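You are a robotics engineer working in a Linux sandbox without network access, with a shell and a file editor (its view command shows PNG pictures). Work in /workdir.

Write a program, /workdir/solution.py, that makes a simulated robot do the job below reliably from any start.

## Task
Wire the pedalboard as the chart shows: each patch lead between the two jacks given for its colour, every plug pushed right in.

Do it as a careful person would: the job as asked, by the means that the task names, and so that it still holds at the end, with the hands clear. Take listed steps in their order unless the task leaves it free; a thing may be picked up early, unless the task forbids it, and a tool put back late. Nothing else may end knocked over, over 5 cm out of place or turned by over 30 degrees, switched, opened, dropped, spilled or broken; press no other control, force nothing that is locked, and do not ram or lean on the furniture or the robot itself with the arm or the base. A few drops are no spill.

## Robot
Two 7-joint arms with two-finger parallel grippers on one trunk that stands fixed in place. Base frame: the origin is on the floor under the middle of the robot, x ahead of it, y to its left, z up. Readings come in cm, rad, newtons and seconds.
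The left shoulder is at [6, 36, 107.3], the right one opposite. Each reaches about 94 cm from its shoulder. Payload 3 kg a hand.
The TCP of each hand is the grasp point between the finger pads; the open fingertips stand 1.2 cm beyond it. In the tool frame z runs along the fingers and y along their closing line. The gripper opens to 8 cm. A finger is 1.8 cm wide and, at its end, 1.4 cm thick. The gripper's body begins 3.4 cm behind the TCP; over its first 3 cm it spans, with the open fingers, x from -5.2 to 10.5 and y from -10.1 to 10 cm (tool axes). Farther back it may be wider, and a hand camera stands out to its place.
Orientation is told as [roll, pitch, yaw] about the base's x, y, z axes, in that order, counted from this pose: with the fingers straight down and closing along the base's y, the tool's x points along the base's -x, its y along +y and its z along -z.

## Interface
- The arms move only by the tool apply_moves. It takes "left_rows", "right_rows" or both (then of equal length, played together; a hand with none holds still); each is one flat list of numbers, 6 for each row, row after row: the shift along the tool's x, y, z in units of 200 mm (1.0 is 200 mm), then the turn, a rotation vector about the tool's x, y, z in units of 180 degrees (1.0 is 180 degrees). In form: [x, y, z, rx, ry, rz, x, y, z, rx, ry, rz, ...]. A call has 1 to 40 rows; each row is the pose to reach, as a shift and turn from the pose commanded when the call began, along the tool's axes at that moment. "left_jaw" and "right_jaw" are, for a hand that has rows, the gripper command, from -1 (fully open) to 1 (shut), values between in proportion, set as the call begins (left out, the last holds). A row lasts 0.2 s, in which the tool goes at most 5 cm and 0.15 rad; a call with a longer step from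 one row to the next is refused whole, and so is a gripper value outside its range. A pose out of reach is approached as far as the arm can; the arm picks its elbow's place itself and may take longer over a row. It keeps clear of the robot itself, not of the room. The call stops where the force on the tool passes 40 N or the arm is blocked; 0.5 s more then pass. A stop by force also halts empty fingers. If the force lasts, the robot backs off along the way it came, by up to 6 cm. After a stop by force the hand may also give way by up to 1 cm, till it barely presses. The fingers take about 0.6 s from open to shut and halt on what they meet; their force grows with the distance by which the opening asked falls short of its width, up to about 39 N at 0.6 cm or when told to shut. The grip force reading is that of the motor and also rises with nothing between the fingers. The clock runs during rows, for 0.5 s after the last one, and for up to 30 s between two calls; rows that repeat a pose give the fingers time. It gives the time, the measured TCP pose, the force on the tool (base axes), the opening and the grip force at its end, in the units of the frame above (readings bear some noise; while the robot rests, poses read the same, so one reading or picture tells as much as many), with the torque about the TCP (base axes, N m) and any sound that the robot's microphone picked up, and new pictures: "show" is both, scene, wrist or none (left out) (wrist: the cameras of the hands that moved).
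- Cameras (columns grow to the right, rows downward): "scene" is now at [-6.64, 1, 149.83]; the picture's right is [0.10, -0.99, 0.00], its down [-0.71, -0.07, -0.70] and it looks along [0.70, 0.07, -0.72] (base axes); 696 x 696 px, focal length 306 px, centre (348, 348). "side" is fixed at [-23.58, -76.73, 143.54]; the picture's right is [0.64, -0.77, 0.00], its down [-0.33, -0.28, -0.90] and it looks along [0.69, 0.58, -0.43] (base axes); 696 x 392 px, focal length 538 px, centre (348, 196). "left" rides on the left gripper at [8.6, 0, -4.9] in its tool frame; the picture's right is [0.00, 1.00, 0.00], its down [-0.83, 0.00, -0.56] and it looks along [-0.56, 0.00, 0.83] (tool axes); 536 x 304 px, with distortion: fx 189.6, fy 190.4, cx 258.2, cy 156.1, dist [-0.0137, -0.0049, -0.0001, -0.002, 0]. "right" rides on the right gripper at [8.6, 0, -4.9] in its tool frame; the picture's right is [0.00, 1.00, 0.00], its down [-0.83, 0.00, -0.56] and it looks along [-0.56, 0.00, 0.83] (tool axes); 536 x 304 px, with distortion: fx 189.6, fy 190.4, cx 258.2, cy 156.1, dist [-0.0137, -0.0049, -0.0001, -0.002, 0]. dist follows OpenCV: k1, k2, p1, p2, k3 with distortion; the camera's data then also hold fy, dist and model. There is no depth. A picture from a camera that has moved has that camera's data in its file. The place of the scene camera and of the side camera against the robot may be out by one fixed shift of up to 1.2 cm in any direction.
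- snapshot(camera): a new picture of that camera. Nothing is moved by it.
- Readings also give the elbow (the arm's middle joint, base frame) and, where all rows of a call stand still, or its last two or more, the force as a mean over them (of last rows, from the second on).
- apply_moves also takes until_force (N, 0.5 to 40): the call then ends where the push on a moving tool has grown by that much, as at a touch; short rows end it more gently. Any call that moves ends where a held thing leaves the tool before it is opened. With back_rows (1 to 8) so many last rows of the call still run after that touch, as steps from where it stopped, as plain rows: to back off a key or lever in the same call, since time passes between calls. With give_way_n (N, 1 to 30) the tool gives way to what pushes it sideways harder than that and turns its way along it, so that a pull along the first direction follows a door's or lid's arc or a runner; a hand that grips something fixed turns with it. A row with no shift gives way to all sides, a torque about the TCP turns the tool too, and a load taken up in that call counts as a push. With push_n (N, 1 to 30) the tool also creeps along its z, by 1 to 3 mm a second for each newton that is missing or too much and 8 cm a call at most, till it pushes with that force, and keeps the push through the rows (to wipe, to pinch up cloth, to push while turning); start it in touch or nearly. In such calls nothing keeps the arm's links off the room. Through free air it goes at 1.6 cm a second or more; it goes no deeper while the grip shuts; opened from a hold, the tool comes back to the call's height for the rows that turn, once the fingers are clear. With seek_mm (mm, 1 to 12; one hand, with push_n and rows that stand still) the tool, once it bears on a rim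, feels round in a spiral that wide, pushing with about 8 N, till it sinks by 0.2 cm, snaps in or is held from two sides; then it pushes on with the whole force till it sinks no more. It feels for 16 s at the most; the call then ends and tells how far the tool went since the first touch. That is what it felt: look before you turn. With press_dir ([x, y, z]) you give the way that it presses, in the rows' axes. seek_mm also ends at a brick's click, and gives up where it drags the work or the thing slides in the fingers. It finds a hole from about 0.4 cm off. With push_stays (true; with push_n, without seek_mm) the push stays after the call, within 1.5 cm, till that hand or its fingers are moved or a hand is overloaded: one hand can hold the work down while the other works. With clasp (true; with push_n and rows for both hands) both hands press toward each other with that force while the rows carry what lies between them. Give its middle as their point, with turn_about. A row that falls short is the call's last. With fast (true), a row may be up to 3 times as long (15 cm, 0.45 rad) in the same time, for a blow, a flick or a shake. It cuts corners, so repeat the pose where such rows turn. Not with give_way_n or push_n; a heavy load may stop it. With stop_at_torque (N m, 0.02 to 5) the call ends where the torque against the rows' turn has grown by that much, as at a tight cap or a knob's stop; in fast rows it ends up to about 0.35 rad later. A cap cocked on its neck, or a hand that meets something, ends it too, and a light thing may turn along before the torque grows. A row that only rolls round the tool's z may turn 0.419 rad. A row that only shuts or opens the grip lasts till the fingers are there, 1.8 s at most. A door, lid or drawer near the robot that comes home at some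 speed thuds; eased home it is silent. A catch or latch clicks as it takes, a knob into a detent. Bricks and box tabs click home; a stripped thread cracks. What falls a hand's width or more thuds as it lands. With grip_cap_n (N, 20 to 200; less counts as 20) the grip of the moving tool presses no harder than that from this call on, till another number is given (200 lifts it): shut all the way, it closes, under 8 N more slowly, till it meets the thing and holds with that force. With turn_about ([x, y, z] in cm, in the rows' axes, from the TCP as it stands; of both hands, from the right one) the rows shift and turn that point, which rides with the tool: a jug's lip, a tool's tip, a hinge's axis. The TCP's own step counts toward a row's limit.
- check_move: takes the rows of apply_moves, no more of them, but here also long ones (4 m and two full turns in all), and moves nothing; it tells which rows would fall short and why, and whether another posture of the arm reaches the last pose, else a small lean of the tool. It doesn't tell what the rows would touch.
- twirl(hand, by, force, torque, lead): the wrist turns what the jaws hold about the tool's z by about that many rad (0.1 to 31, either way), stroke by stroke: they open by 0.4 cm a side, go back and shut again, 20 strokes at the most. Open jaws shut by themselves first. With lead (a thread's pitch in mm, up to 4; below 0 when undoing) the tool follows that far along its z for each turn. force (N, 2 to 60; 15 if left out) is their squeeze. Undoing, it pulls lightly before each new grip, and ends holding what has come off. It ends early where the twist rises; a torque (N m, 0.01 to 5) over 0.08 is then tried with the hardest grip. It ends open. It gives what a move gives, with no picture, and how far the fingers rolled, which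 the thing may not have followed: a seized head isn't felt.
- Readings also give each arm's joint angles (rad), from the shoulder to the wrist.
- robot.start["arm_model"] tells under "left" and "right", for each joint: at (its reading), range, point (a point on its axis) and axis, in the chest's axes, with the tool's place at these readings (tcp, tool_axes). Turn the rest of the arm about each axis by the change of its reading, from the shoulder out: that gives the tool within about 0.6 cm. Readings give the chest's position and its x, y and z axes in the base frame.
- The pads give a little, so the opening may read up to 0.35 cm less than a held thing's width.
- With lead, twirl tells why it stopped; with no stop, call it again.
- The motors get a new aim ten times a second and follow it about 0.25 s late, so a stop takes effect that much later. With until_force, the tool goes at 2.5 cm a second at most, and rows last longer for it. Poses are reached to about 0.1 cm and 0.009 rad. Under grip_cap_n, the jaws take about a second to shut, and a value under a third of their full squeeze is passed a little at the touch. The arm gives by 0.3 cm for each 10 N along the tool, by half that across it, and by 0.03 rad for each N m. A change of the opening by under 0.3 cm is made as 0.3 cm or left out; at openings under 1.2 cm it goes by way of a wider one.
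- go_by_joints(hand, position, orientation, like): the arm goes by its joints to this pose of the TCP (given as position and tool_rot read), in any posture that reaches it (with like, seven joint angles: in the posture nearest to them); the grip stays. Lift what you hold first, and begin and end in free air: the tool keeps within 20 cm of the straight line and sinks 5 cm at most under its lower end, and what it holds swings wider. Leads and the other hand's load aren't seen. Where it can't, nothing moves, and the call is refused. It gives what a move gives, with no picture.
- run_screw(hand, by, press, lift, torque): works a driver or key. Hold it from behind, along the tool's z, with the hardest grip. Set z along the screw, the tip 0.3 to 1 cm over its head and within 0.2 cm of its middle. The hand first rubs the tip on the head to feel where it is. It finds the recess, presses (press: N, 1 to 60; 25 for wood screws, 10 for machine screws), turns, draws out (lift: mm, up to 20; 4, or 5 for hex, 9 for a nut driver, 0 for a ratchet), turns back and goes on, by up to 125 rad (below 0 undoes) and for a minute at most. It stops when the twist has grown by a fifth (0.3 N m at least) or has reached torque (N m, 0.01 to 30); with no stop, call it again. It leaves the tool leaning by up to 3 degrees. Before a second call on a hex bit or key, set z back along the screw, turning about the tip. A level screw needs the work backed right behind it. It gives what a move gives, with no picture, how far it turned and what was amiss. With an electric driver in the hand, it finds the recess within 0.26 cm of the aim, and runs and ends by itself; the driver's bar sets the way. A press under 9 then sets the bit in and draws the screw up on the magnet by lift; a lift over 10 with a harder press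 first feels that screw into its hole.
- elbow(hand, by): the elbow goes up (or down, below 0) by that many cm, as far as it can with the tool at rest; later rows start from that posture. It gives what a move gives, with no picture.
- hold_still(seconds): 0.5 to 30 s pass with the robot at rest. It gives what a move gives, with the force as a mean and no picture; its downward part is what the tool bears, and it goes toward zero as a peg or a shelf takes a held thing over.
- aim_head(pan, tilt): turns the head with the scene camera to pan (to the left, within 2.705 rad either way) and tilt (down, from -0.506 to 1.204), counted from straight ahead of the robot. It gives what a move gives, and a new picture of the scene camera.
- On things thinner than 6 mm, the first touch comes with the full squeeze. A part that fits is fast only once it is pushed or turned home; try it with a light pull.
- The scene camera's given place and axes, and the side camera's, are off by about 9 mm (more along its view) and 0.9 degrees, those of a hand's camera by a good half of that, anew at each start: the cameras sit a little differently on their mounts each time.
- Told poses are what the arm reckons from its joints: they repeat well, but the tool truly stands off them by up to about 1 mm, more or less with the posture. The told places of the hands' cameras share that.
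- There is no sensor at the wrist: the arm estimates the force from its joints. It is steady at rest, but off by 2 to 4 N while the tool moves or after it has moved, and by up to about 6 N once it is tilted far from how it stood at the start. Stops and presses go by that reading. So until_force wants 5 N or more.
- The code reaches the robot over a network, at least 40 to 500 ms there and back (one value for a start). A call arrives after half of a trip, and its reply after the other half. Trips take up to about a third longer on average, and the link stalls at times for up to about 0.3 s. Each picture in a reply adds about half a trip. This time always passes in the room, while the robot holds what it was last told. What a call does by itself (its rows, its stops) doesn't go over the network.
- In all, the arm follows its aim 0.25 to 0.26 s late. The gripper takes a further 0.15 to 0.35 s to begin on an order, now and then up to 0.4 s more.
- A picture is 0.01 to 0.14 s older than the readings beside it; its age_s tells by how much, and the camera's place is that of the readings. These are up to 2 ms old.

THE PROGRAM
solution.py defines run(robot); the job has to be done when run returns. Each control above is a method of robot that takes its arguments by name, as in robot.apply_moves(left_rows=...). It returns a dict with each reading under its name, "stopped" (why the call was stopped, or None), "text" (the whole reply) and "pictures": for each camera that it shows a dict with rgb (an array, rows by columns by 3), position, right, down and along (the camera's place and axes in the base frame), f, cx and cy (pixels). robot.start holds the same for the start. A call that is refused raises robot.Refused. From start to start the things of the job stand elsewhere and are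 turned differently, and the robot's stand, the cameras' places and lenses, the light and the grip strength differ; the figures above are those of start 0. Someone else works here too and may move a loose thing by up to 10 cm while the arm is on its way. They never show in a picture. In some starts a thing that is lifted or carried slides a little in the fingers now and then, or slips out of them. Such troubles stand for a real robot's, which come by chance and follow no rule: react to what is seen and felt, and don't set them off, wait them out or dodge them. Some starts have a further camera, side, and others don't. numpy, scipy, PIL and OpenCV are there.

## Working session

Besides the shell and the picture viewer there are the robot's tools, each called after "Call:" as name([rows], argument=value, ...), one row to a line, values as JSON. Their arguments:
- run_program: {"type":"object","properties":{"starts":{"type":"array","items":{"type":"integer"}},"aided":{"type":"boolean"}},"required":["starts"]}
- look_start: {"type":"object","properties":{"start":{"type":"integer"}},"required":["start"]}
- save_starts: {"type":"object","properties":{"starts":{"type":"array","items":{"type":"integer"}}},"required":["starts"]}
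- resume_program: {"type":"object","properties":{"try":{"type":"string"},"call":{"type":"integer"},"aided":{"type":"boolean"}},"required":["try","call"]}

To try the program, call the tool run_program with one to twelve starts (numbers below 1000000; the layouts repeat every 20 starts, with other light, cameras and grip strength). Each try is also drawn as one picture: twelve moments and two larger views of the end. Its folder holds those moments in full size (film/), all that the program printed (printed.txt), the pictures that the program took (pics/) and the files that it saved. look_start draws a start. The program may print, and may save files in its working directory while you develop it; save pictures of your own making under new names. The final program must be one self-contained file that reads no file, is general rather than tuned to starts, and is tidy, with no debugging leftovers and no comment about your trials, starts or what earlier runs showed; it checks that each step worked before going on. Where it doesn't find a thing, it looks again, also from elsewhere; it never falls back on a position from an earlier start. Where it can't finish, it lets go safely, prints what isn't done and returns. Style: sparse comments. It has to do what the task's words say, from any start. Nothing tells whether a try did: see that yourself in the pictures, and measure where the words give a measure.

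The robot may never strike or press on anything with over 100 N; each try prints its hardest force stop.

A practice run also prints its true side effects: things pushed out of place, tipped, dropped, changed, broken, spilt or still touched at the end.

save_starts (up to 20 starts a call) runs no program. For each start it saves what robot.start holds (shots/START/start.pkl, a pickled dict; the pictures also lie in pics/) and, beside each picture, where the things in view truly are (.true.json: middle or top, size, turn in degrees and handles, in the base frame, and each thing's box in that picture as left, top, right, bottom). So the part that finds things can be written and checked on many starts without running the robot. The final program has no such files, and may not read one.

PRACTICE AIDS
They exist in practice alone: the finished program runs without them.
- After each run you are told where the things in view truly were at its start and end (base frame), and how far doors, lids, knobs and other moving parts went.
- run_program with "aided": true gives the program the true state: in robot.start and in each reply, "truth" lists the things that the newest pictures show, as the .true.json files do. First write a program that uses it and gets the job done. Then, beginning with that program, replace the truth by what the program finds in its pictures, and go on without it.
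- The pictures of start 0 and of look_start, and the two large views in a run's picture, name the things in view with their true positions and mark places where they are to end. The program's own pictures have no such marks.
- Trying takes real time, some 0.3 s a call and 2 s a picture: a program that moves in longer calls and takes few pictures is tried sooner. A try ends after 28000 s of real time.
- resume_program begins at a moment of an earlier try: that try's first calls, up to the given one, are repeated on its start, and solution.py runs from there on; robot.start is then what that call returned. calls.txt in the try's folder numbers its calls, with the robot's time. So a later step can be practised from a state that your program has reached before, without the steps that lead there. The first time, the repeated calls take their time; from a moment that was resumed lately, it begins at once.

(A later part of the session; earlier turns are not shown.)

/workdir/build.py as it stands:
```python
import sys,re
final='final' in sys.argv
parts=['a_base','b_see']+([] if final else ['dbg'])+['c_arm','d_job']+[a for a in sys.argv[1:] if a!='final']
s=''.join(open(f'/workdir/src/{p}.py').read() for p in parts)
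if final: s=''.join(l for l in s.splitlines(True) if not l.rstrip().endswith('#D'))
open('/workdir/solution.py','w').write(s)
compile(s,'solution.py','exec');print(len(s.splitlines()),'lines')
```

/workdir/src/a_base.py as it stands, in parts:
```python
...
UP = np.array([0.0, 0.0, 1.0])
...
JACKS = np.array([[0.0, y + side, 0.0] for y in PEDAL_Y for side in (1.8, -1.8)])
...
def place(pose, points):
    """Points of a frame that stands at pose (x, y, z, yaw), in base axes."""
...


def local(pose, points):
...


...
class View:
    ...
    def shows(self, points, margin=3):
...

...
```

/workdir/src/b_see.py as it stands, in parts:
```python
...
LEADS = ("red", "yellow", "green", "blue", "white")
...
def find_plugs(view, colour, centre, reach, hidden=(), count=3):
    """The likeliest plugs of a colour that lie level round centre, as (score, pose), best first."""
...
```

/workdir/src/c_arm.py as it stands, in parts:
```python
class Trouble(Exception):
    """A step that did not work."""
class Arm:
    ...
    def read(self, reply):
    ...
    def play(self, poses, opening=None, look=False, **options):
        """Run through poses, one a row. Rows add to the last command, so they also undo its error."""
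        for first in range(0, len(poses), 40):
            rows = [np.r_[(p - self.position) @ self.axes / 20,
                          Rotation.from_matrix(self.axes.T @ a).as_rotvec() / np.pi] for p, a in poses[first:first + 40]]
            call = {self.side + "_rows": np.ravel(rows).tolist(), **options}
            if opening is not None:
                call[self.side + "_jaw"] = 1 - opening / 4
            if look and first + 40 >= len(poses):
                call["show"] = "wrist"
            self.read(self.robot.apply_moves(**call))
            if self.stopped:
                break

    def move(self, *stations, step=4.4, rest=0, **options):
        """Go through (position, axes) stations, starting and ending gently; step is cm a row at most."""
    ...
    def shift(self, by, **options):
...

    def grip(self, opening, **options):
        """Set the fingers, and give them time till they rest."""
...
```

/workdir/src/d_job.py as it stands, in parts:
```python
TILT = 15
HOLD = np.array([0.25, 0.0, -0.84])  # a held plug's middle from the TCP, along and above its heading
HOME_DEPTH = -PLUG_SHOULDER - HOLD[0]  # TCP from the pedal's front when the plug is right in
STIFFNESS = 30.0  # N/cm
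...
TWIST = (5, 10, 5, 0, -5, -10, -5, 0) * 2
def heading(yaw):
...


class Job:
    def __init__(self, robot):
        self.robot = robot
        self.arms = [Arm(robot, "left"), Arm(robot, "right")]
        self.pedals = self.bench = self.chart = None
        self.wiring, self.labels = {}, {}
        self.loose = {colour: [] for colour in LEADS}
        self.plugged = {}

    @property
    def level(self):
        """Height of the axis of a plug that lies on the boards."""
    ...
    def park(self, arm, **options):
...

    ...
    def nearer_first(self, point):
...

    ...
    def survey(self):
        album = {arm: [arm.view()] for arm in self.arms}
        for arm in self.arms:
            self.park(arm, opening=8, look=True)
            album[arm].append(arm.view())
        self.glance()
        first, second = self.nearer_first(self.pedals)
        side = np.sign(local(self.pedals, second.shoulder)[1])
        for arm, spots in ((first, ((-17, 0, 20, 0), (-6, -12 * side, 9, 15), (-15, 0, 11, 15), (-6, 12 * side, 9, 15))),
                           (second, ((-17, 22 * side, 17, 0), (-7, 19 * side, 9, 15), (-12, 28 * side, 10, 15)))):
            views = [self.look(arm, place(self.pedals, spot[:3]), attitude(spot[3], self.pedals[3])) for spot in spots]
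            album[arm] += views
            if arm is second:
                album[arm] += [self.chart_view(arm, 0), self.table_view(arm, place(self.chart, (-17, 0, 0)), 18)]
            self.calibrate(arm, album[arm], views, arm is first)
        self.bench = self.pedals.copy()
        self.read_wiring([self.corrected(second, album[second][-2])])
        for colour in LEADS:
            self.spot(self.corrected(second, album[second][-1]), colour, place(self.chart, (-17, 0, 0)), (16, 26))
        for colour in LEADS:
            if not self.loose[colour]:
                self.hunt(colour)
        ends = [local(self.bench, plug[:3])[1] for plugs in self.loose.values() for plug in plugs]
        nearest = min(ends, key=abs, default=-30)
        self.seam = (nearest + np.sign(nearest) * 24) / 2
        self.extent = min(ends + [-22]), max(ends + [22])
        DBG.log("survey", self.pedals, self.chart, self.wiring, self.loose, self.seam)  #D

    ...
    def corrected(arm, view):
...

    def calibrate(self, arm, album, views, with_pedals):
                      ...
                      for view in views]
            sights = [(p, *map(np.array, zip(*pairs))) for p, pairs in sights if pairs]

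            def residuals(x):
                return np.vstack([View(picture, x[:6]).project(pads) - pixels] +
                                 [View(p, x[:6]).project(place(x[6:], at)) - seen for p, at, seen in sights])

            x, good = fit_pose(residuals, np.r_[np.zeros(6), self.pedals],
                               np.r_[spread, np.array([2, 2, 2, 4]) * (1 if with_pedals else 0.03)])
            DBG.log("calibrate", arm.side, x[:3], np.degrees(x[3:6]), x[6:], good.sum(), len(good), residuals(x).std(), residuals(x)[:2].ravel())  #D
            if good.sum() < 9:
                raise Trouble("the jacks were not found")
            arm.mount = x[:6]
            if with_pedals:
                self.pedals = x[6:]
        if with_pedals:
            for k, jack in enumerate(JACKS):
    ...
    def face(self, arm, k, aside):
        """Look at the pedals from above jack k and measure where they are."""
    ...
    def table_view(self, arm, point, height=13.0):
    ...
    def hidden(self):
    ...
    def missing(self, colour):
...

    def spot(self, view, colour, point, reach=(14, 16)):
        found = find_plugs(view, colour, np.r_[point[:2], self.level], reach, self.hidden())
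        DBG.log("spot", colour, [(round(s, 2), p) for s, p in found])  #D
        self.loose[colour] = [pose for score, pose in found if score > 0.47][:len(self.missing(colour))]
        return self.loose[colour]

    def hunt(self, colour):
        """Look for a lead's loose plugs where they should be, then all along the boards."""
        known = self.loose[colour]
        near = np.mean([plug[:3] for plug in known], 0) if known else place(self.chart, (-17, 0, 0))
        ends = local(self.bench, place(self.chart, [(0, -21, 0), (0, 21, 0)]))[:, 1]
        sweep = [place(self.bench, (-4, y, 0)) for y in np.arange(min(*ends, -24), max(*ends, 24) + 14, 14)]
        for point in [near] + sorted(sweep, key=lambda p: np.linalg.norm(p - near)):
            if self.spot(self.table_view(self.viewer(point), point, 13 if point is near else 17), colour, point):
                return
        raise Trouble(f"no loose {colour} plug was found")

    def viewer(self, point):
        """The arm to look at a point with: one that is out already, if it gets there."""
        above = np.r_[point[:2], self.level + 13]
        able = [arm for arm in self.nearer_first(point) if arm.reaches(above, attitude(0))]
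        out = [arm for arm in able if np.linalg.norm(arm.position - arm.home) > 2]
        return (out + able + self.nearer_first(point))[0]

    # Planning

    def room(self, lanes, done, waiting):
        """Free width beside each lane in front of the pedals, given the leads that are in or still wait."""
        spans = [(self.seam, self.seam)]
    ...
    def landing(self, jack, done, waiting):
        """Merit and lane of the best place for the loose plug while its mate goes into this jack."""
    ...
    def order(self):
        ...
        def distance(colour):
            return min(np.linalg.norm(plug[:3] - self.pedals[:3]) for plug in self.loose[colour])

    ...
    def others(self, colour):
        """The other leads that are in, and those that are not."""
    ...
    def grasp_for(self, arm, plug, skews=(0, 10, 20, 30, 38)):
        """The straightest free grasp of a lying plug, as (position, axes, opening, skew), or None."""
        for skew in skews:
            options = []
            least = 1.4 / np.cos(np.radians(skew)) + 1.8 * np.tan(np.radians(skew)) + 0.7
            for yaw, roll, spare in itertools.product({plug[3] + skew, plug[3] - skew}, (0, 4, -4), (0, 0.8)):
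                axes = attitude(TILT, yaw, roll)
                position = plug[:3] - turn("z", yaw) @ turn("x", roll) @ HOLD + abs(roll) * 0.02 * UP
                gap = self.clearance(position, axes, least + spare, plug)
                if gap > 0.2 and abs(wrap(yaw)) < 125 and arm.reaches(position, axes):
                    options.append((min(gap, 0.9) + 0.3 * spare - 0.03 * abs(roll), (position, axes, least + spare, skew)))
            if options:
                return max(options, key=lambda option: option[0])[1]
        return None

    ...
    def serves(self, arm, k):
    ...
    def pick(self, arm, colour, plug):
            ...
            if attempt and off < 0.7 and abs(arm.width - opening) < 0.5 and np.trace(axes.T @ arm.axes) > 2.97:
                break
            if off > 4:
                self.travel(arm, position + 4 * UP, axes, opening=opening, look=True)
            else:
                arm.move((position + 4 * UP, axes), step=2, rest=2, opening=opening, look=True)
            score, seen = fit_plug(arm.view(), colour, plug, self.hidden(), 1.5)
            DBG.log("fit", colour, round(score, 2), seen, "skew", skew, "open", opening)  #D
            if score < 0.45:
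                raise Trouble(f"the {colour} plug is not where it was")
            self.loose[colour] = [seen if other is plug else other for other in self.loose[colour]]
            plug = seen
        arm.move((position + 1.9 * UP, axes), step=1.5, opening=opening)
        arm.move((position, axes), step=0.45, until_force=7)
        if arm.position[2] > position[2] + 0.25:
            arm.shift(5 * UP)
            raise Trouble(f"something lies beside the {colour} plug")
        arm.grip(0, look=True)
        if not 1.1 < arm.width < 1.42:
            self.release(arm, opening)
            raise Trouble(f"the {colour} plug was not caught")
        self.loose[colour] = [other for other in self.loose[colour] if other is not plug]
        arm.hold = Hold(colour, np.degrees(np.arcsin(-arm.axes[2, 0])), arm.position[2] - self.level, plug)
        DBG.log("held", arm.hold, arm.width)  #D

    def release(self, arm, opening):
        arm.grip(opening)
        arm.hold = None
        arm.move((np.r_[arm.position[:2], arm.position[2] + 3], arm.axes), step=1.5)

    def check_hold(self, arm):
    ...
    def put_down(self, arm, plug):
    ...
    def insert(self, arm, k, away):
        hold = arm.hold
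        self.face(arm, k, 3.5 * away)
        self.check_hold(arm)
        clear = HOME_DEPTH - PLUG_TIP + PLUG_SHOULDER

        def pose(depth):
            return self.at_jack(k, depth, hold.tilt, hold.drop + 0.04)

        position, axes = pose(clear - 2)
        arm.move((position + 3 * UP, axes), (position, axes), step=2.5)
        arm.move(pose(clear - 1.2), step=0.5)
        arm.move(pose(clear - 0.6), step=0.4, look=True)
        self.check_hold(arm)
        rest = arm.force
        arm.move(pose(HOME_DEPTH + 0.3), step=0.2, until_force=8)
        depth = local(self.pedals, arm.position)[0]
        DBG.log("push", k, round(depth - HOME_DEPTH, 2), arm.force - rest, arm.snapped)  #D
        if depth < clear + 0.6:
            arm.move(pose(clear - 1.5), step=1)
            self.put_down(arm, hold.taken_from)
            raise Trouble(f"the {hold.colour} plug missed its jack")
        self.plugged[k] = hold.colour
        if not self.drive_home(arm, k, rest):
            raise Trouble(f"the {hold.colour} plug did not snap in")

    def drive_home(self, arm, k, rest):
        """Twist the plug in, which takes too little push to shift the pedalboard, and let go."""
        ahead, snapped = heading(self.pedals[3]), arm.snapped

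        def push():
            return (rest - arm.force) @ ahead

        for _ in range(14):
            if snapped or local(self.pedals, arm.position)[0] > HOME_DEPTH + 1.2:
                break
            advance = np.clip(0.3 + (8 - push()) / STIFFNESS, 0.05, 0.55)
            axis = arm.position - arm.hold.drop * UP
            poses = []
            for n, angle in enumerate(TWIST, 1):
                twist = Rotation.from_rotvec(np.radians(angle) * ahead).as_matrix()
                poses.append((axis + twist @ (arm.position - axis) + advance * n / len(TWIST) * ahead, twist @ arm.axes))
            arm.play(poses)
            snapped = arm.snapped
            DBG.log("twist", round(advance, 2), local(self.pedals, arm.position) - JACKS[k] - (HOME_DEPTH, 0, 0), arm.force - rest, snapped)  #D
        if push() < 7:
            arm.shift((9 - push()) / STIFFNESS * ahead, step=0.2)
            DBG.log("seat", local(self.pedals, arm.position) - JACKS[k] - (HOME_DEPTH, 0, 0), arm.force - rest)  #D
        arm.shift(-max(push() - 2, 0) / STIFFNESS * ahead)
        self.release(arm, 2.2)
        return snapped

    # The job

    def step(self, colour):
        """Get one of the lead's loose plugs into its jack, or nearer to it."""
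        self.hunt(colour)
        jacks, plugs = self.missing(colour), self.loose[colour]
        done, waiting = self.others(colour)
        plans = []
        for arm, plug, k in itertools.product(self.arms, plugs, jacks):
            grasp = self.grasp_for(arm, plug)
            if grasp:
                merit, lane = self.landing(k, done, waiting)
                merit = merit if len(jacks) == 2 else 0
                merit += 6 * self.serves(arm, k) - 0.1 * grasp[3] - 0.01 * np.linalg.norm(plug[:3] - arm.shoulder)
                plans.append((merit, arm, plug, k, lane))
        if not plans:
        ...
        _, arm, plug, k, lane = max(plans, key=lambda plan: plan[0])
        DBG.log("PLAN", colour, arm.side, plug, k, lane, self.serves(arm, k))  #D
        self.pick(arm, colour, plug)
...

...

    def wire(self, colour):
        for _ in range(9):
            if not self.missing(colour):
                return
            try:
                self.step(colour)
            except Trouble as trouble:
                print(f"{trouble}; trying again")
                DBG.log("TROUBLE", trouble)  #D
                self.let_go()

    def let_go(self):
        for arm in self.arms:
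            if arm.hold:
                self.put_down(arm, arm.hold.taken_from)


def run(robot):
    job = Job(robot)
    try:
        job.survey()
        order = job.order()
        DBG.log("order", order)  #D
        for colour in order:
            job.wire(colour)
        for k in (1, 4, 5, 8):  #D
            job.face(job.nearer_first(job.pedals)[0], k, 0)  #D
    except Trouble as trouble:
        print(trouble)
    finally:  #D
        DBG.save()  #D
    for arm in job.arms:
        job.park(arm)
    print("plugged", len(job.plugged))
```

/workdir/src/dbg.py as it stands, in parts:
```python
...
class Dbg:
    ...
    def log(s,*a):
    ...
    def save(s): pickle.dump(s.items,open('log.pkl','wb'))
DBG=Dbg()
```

View /workdir/v/ih.png

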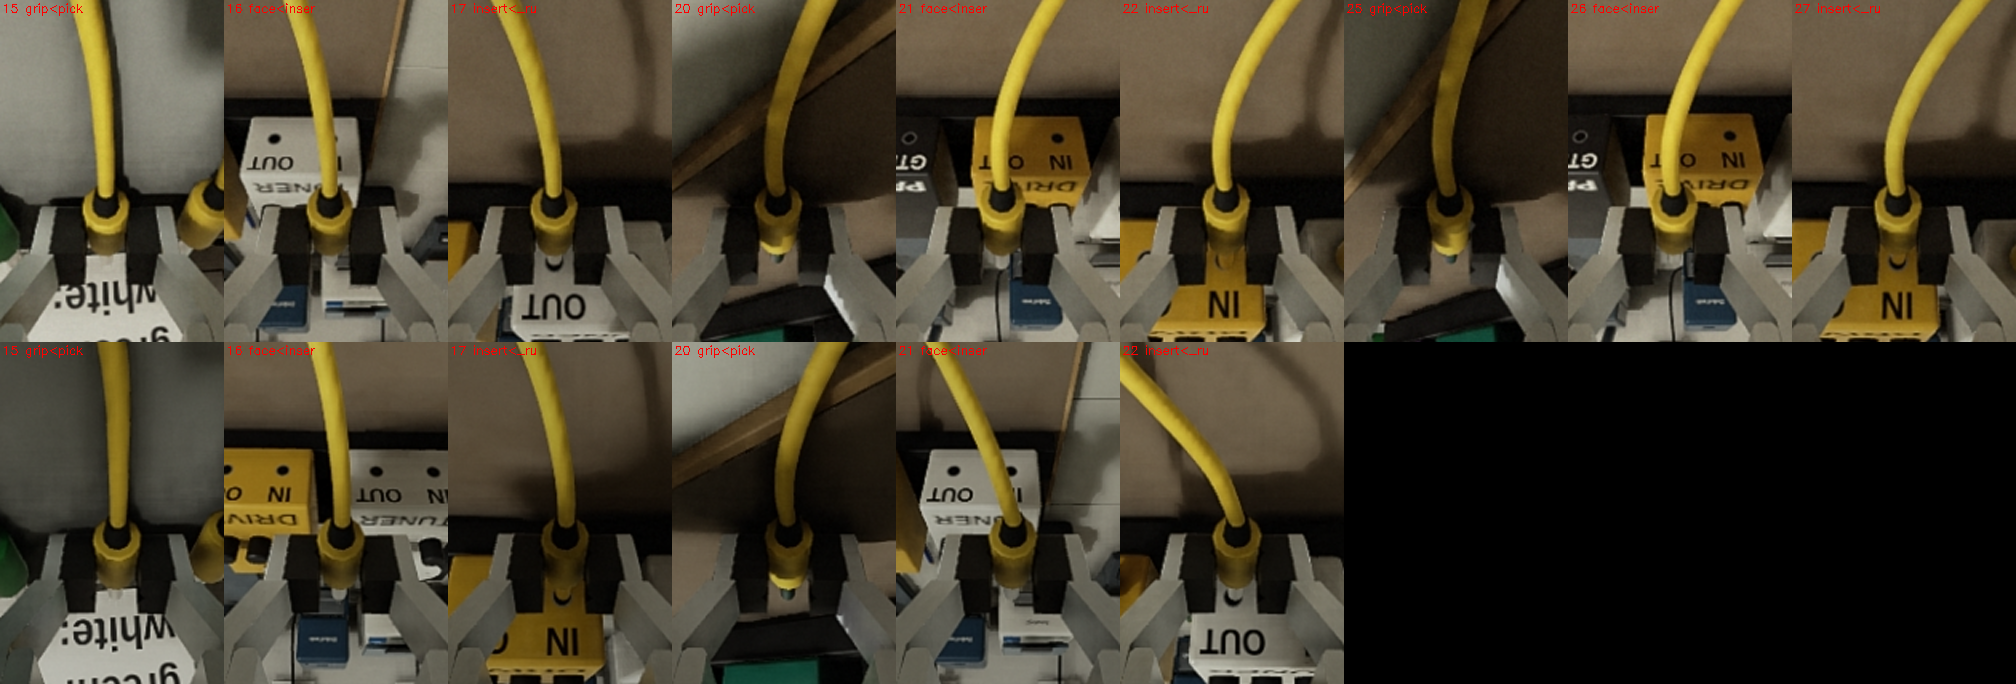

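```bash
cd /workdir && cp -r src src_v1 && python3 - <<'E'
import re
p='src/d_job.py';s=open(p).read()
def rep(a,b,n=1):
    global s
    assert s.count(a)>=1,a
    s=s.replace(a,b,n)

rep('''        for colour in LEADS:
            self.spot(self.corrected(second, album[second][-1]), colour, place(self.chart, (-17, 0, 0)), (16, 26))
        for colour in LEADS:
            if not self.loose[colour]:
                self.hunt(colour)
''','''        for colour in LEADS:
            self.spot(self.corrected(second, album[second][-1]), colour, place(self.chart, (-17, 0, 0)), (16, 26))
''')
rep('''        self.plugged = {}

    @property''','''        self.plugged = {}
        self.ruled_out = []

    @property''')
rep('''np.array([2, 2, 2, 4]) * (1 if with_pedals else 0.03)''','''np.array([2, 2, 2, 4]) * (1 if with_pedals else 0.004)''')
a=s.index('    def spot(');b=s.index('    def viewer(')
s=s[:a]+'''    def spot(self, view, colour, point, reach=(14, 16)):
        """Update a lead's loose plugs from a view; gives those that it shows."""
        found = find_plugs(view, colour, np.r_[point[:2], self.level], reach, self.hidden())
        DBG.log("spot", colour, [(round(s, 2), p) for s, p in found])  #D
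        found = [pose for score, pose in found if score > 0.37
                 and not any(np.linalg.norm(pose[:3] - other[:3]) < 1.5 for other in self.ruled_out)]
        unseen = [plug for plug in self.loose[colour]
                  if not (view.shows(plug[:3], 15) and (abs(plug[:2] - point[:2]) < reach).all())
                  and not any(np.linalg.norm(plug[:3] - pose[:3]) < 1.5 for pose in found)]
        self.loose[colour] = (found + unseen)[:len(self.missing(colour))]
        return found

    def hunt(self, colour, arm=None):
        """Look for a lead's loose plugs where they should be, then all along the boards."""
        known = self.loose[colour]
        near = known[0][:3] if known else place(self.chart, (-17, 0, 0))
        ends = local(self.bench, place(self.chart, [(0, -21, 0), (0, 21, 0)]))[:, 1]
        sweep = [place(self.bench, (-4, y, 0)) for y in np.arange(min(*ends, -24), max(*ends, 24) + 14, 14)]
        for point in [near] + sorted(sweep, key=lambda p: np.linalg.norm(p - near)):
            view = self.table_view(arm if arm and point is near else self.viewer(point), point, 13 if point is near else 17)
            if self.spot(view, colour, point):
                for other in self.others(colour)[1]:
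                    if any(np.linalg.norm(a[:3] - b[:3]) < 12 for a in self.loose[other] for b in self.loose[colour]):
                        self.spot(view, other, point)
                return
        raise Trouble(f"no loose {colour} plug was found")

'''+s[b:]
rep('''min(np.linalg.norm(plug[:3] - self.pedals[:3]) for plug in self.loose[colour])''',
    '''min((np.linalg.norm(plug[:3] - self.pedals[:3]) for plug in self.loose[colour]), default=100)''')
rep('''HOLD = np.array([0.25, 0.0, -0.84])''','''HOLD = np.array([0.25, 0.0, -0.77])''')
rep('''abs(roll) * 0.02 * UP''','''abs(roll) * 0.025 * UP''')
rep('''            if score < 0.45:
                raise''','''            if score < 0.45:
                self.ruled_out.append(plug)
                raise''')
rep('''        if arm.position[2] > position[2] + 0.25:''','''        if arm.position[2] > position[2] + 0.35:''')
rep('''        self.loose[colour] = [other for other in self.loose[colour] if other is not plug]
''','''        self.loose[colour] = [other for other in self.loose[colour] if other is not plug]
        self.ruled_out = []
''')
rep('''    def release(self, arm, opening):
        arm.grip(opening)
        arm.hold = None
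        arm.move((np.r_[arm.position[:2], arm.position[2] + 3], arm.axes), step=1.5)
''','''    def release(self, arm, opening, **options):
        arm.grip(opening)
        arm.hold = None
        arm.shift(3.5 * UP, step=1.5, **options)
''')
rep('''        if depth < clear + 0.6:
            arm.move(pose(clear - 1.5), step=1)
            self.put_down(arm, hold.taken_from)
            raise Trouble(f"the {hold.colour} plug missed its jack")
        self.plugged[k] = hold.colour
        if not self.drive_home(arm, k, rest):
            raise Trouble(f"the {hold.colour} plug did not snap in")
''','''        if not self.drive_home(arm, k, rest):
            arm.move(pose(clear - 1.5), step=1)
            raise Trouble(f"the {hold.colour} plug missed its jack")
''')
a=s.index('    def drive_home(');b=s.index('    # The job')
s=s[:a]+'''    def drive_home(self, arm, k, rest):
        """Twist the plug in, which takes too little push to shift the pedalboard, and let go."""
        ahead, snapped = heading(self.pedals[3]), arm.snapped

        def push():
            return (rest - arm.force) @ ahead

        def gap():
            return HOME_DEPTH - local(self.pedals, arm.position)[0]

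        for stroke in range(16):
            if snapped or gap() < -1.2:
                break
            if stroke > 1 and gap() > 2.4:
                return False
            advance = np.clip(0.3 + (8 - push()) / STIFFNESS, 0.05, 0.55)
            axis = arm.position - arm.hold.drop * UP
            poses = []
            TW = TWIST if k % 2 else (8.4, 0, -8.4, 0) * 4  #D
            for n, angle in enumerate(TW, 1):
                twist = Rotation.from_rotvec(np.radians(angle) * ahead).as_matrix()
                poses.append((axis + twist @ (arm.position - axis) + advance * n / len(TWIST) * ahead, twist @ arm.axes))
            arm.play(poses)
            snapped = arm.snapped
            DBG.log("twist", round(advance, 2), local(self.pedals, arm.position) - JACKS[k] - (HOME_DEPTH, 0, 0), arm.force - rest, snapped)  #D
        if push() < 7:
            arm.shift((9 - push()) / STIFFNESS * ahead, step=0.2)
            DBG.log("seat", local(self.pedals, arm.position) - JACKS[k] - (HOME_DEPTH, 0, 0), arm.force - rest)  #D
        arm.shift(-max(push() - 2, 0) / STIFFNESS * ahead)
        self.plugged[k] = arm.hold.colour
        DBG.log("IN", k, arm.hold.colour, snapped, stroke)  #D
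        self.release(arm, 2.2, look=True)
        return True

'''+s[b:]
a=s.index('    def step(');b=s.index('        DBG.log("PLAN"')
s=s[:a]+'''    def plan(self, colour):
        """The best arm, plug and jack to go on with, and a lane for the plug's mate; None if there is no grasp."""
        jacks = self.missing(colour)
        plans = []
        for arm, plug in itertools.product(self.arms, self.loose[colour]):
            grasp = self.grasp_for(arm, plug)
            for k in jacks if grasp else ():
                merit, lane = self.landing(k, *self.others(colour))
                merit = merit if len(jacks) == 2 else 0
                merit += 6 * self.serves(arm, k) - 0.1 * grasp[3] - 0.01 * np.linalg.norm(plug[:3] - arm.shoulder)
                plans.append((merit, (arm, plug, k, lane)))
        return max(plans, key=lambda plan: plan[0])[1] if plans else None

    def step(self, colour):
        """Get one of the lead's loose plugs into its jack, or nearer to it."""
        plan = self.plan(colour)
        self.hunt(colour, plan and plan[0])
        plan, jacks = self.plan(colour), self.missing(colour)
        if not plan:
            raise Trouble(f"no {colour} plug can be grasped")
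        arm, plug, k, lane = plan
'''+s[b:]
a=s.index('    def wire(')
s=s[:a]+'''    def wire(self, colour):
        for _ in range(6):
            if not self.missing(colour):
                return
            try:
                self.step(colour)
            except Trouble as trouble:
                print(f"{trouble}; trying again")
                DBG.log("TROUBLE", trouble)  #D
                self.let_go()

    def let_go(self):
        for arm in self.arms:
            try:
                if arm.hold:
                    self.check_hold(arm)
                    self.put_down(arm, arm.hold.taken_from)
            except Trouble as trouble:
                print(trouble)


def run(robot):
    job = Job(robot)
    try:
        job.survey()
        order = job.order()
        DBG.log("order", order)  #D
        for colour in order:
            job.wire(colour)
            DBG.save()  #D
        for k in (1, 3, 6, 8):  #D
            job.face(job.nearer_first(job.pedals)[0], k, 0)  #D
    except Trouble as trouble:
        print(trouble)
    finally:  #D
        DBG.save()  #D
    for arm in job.arms:
        job.park(arm)
    print("plugged", len(job.plugged))
'''
open(p,'w').write(s)
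p='src/c_arm.py';s=open(p).read()
rep('''            self.read(self.robot.apply_moves(**call))
''','''            try:
                self.read(self.robot.apply_moves(**call))
            except self.robot.Refused as refusal:
                raise Trouble(f"a move of the {self.side} hand was refused ({refusal})") from refusal
''')
open(p,'w').write(s)
E
python3 build.py
```

```text
1061 lines
```

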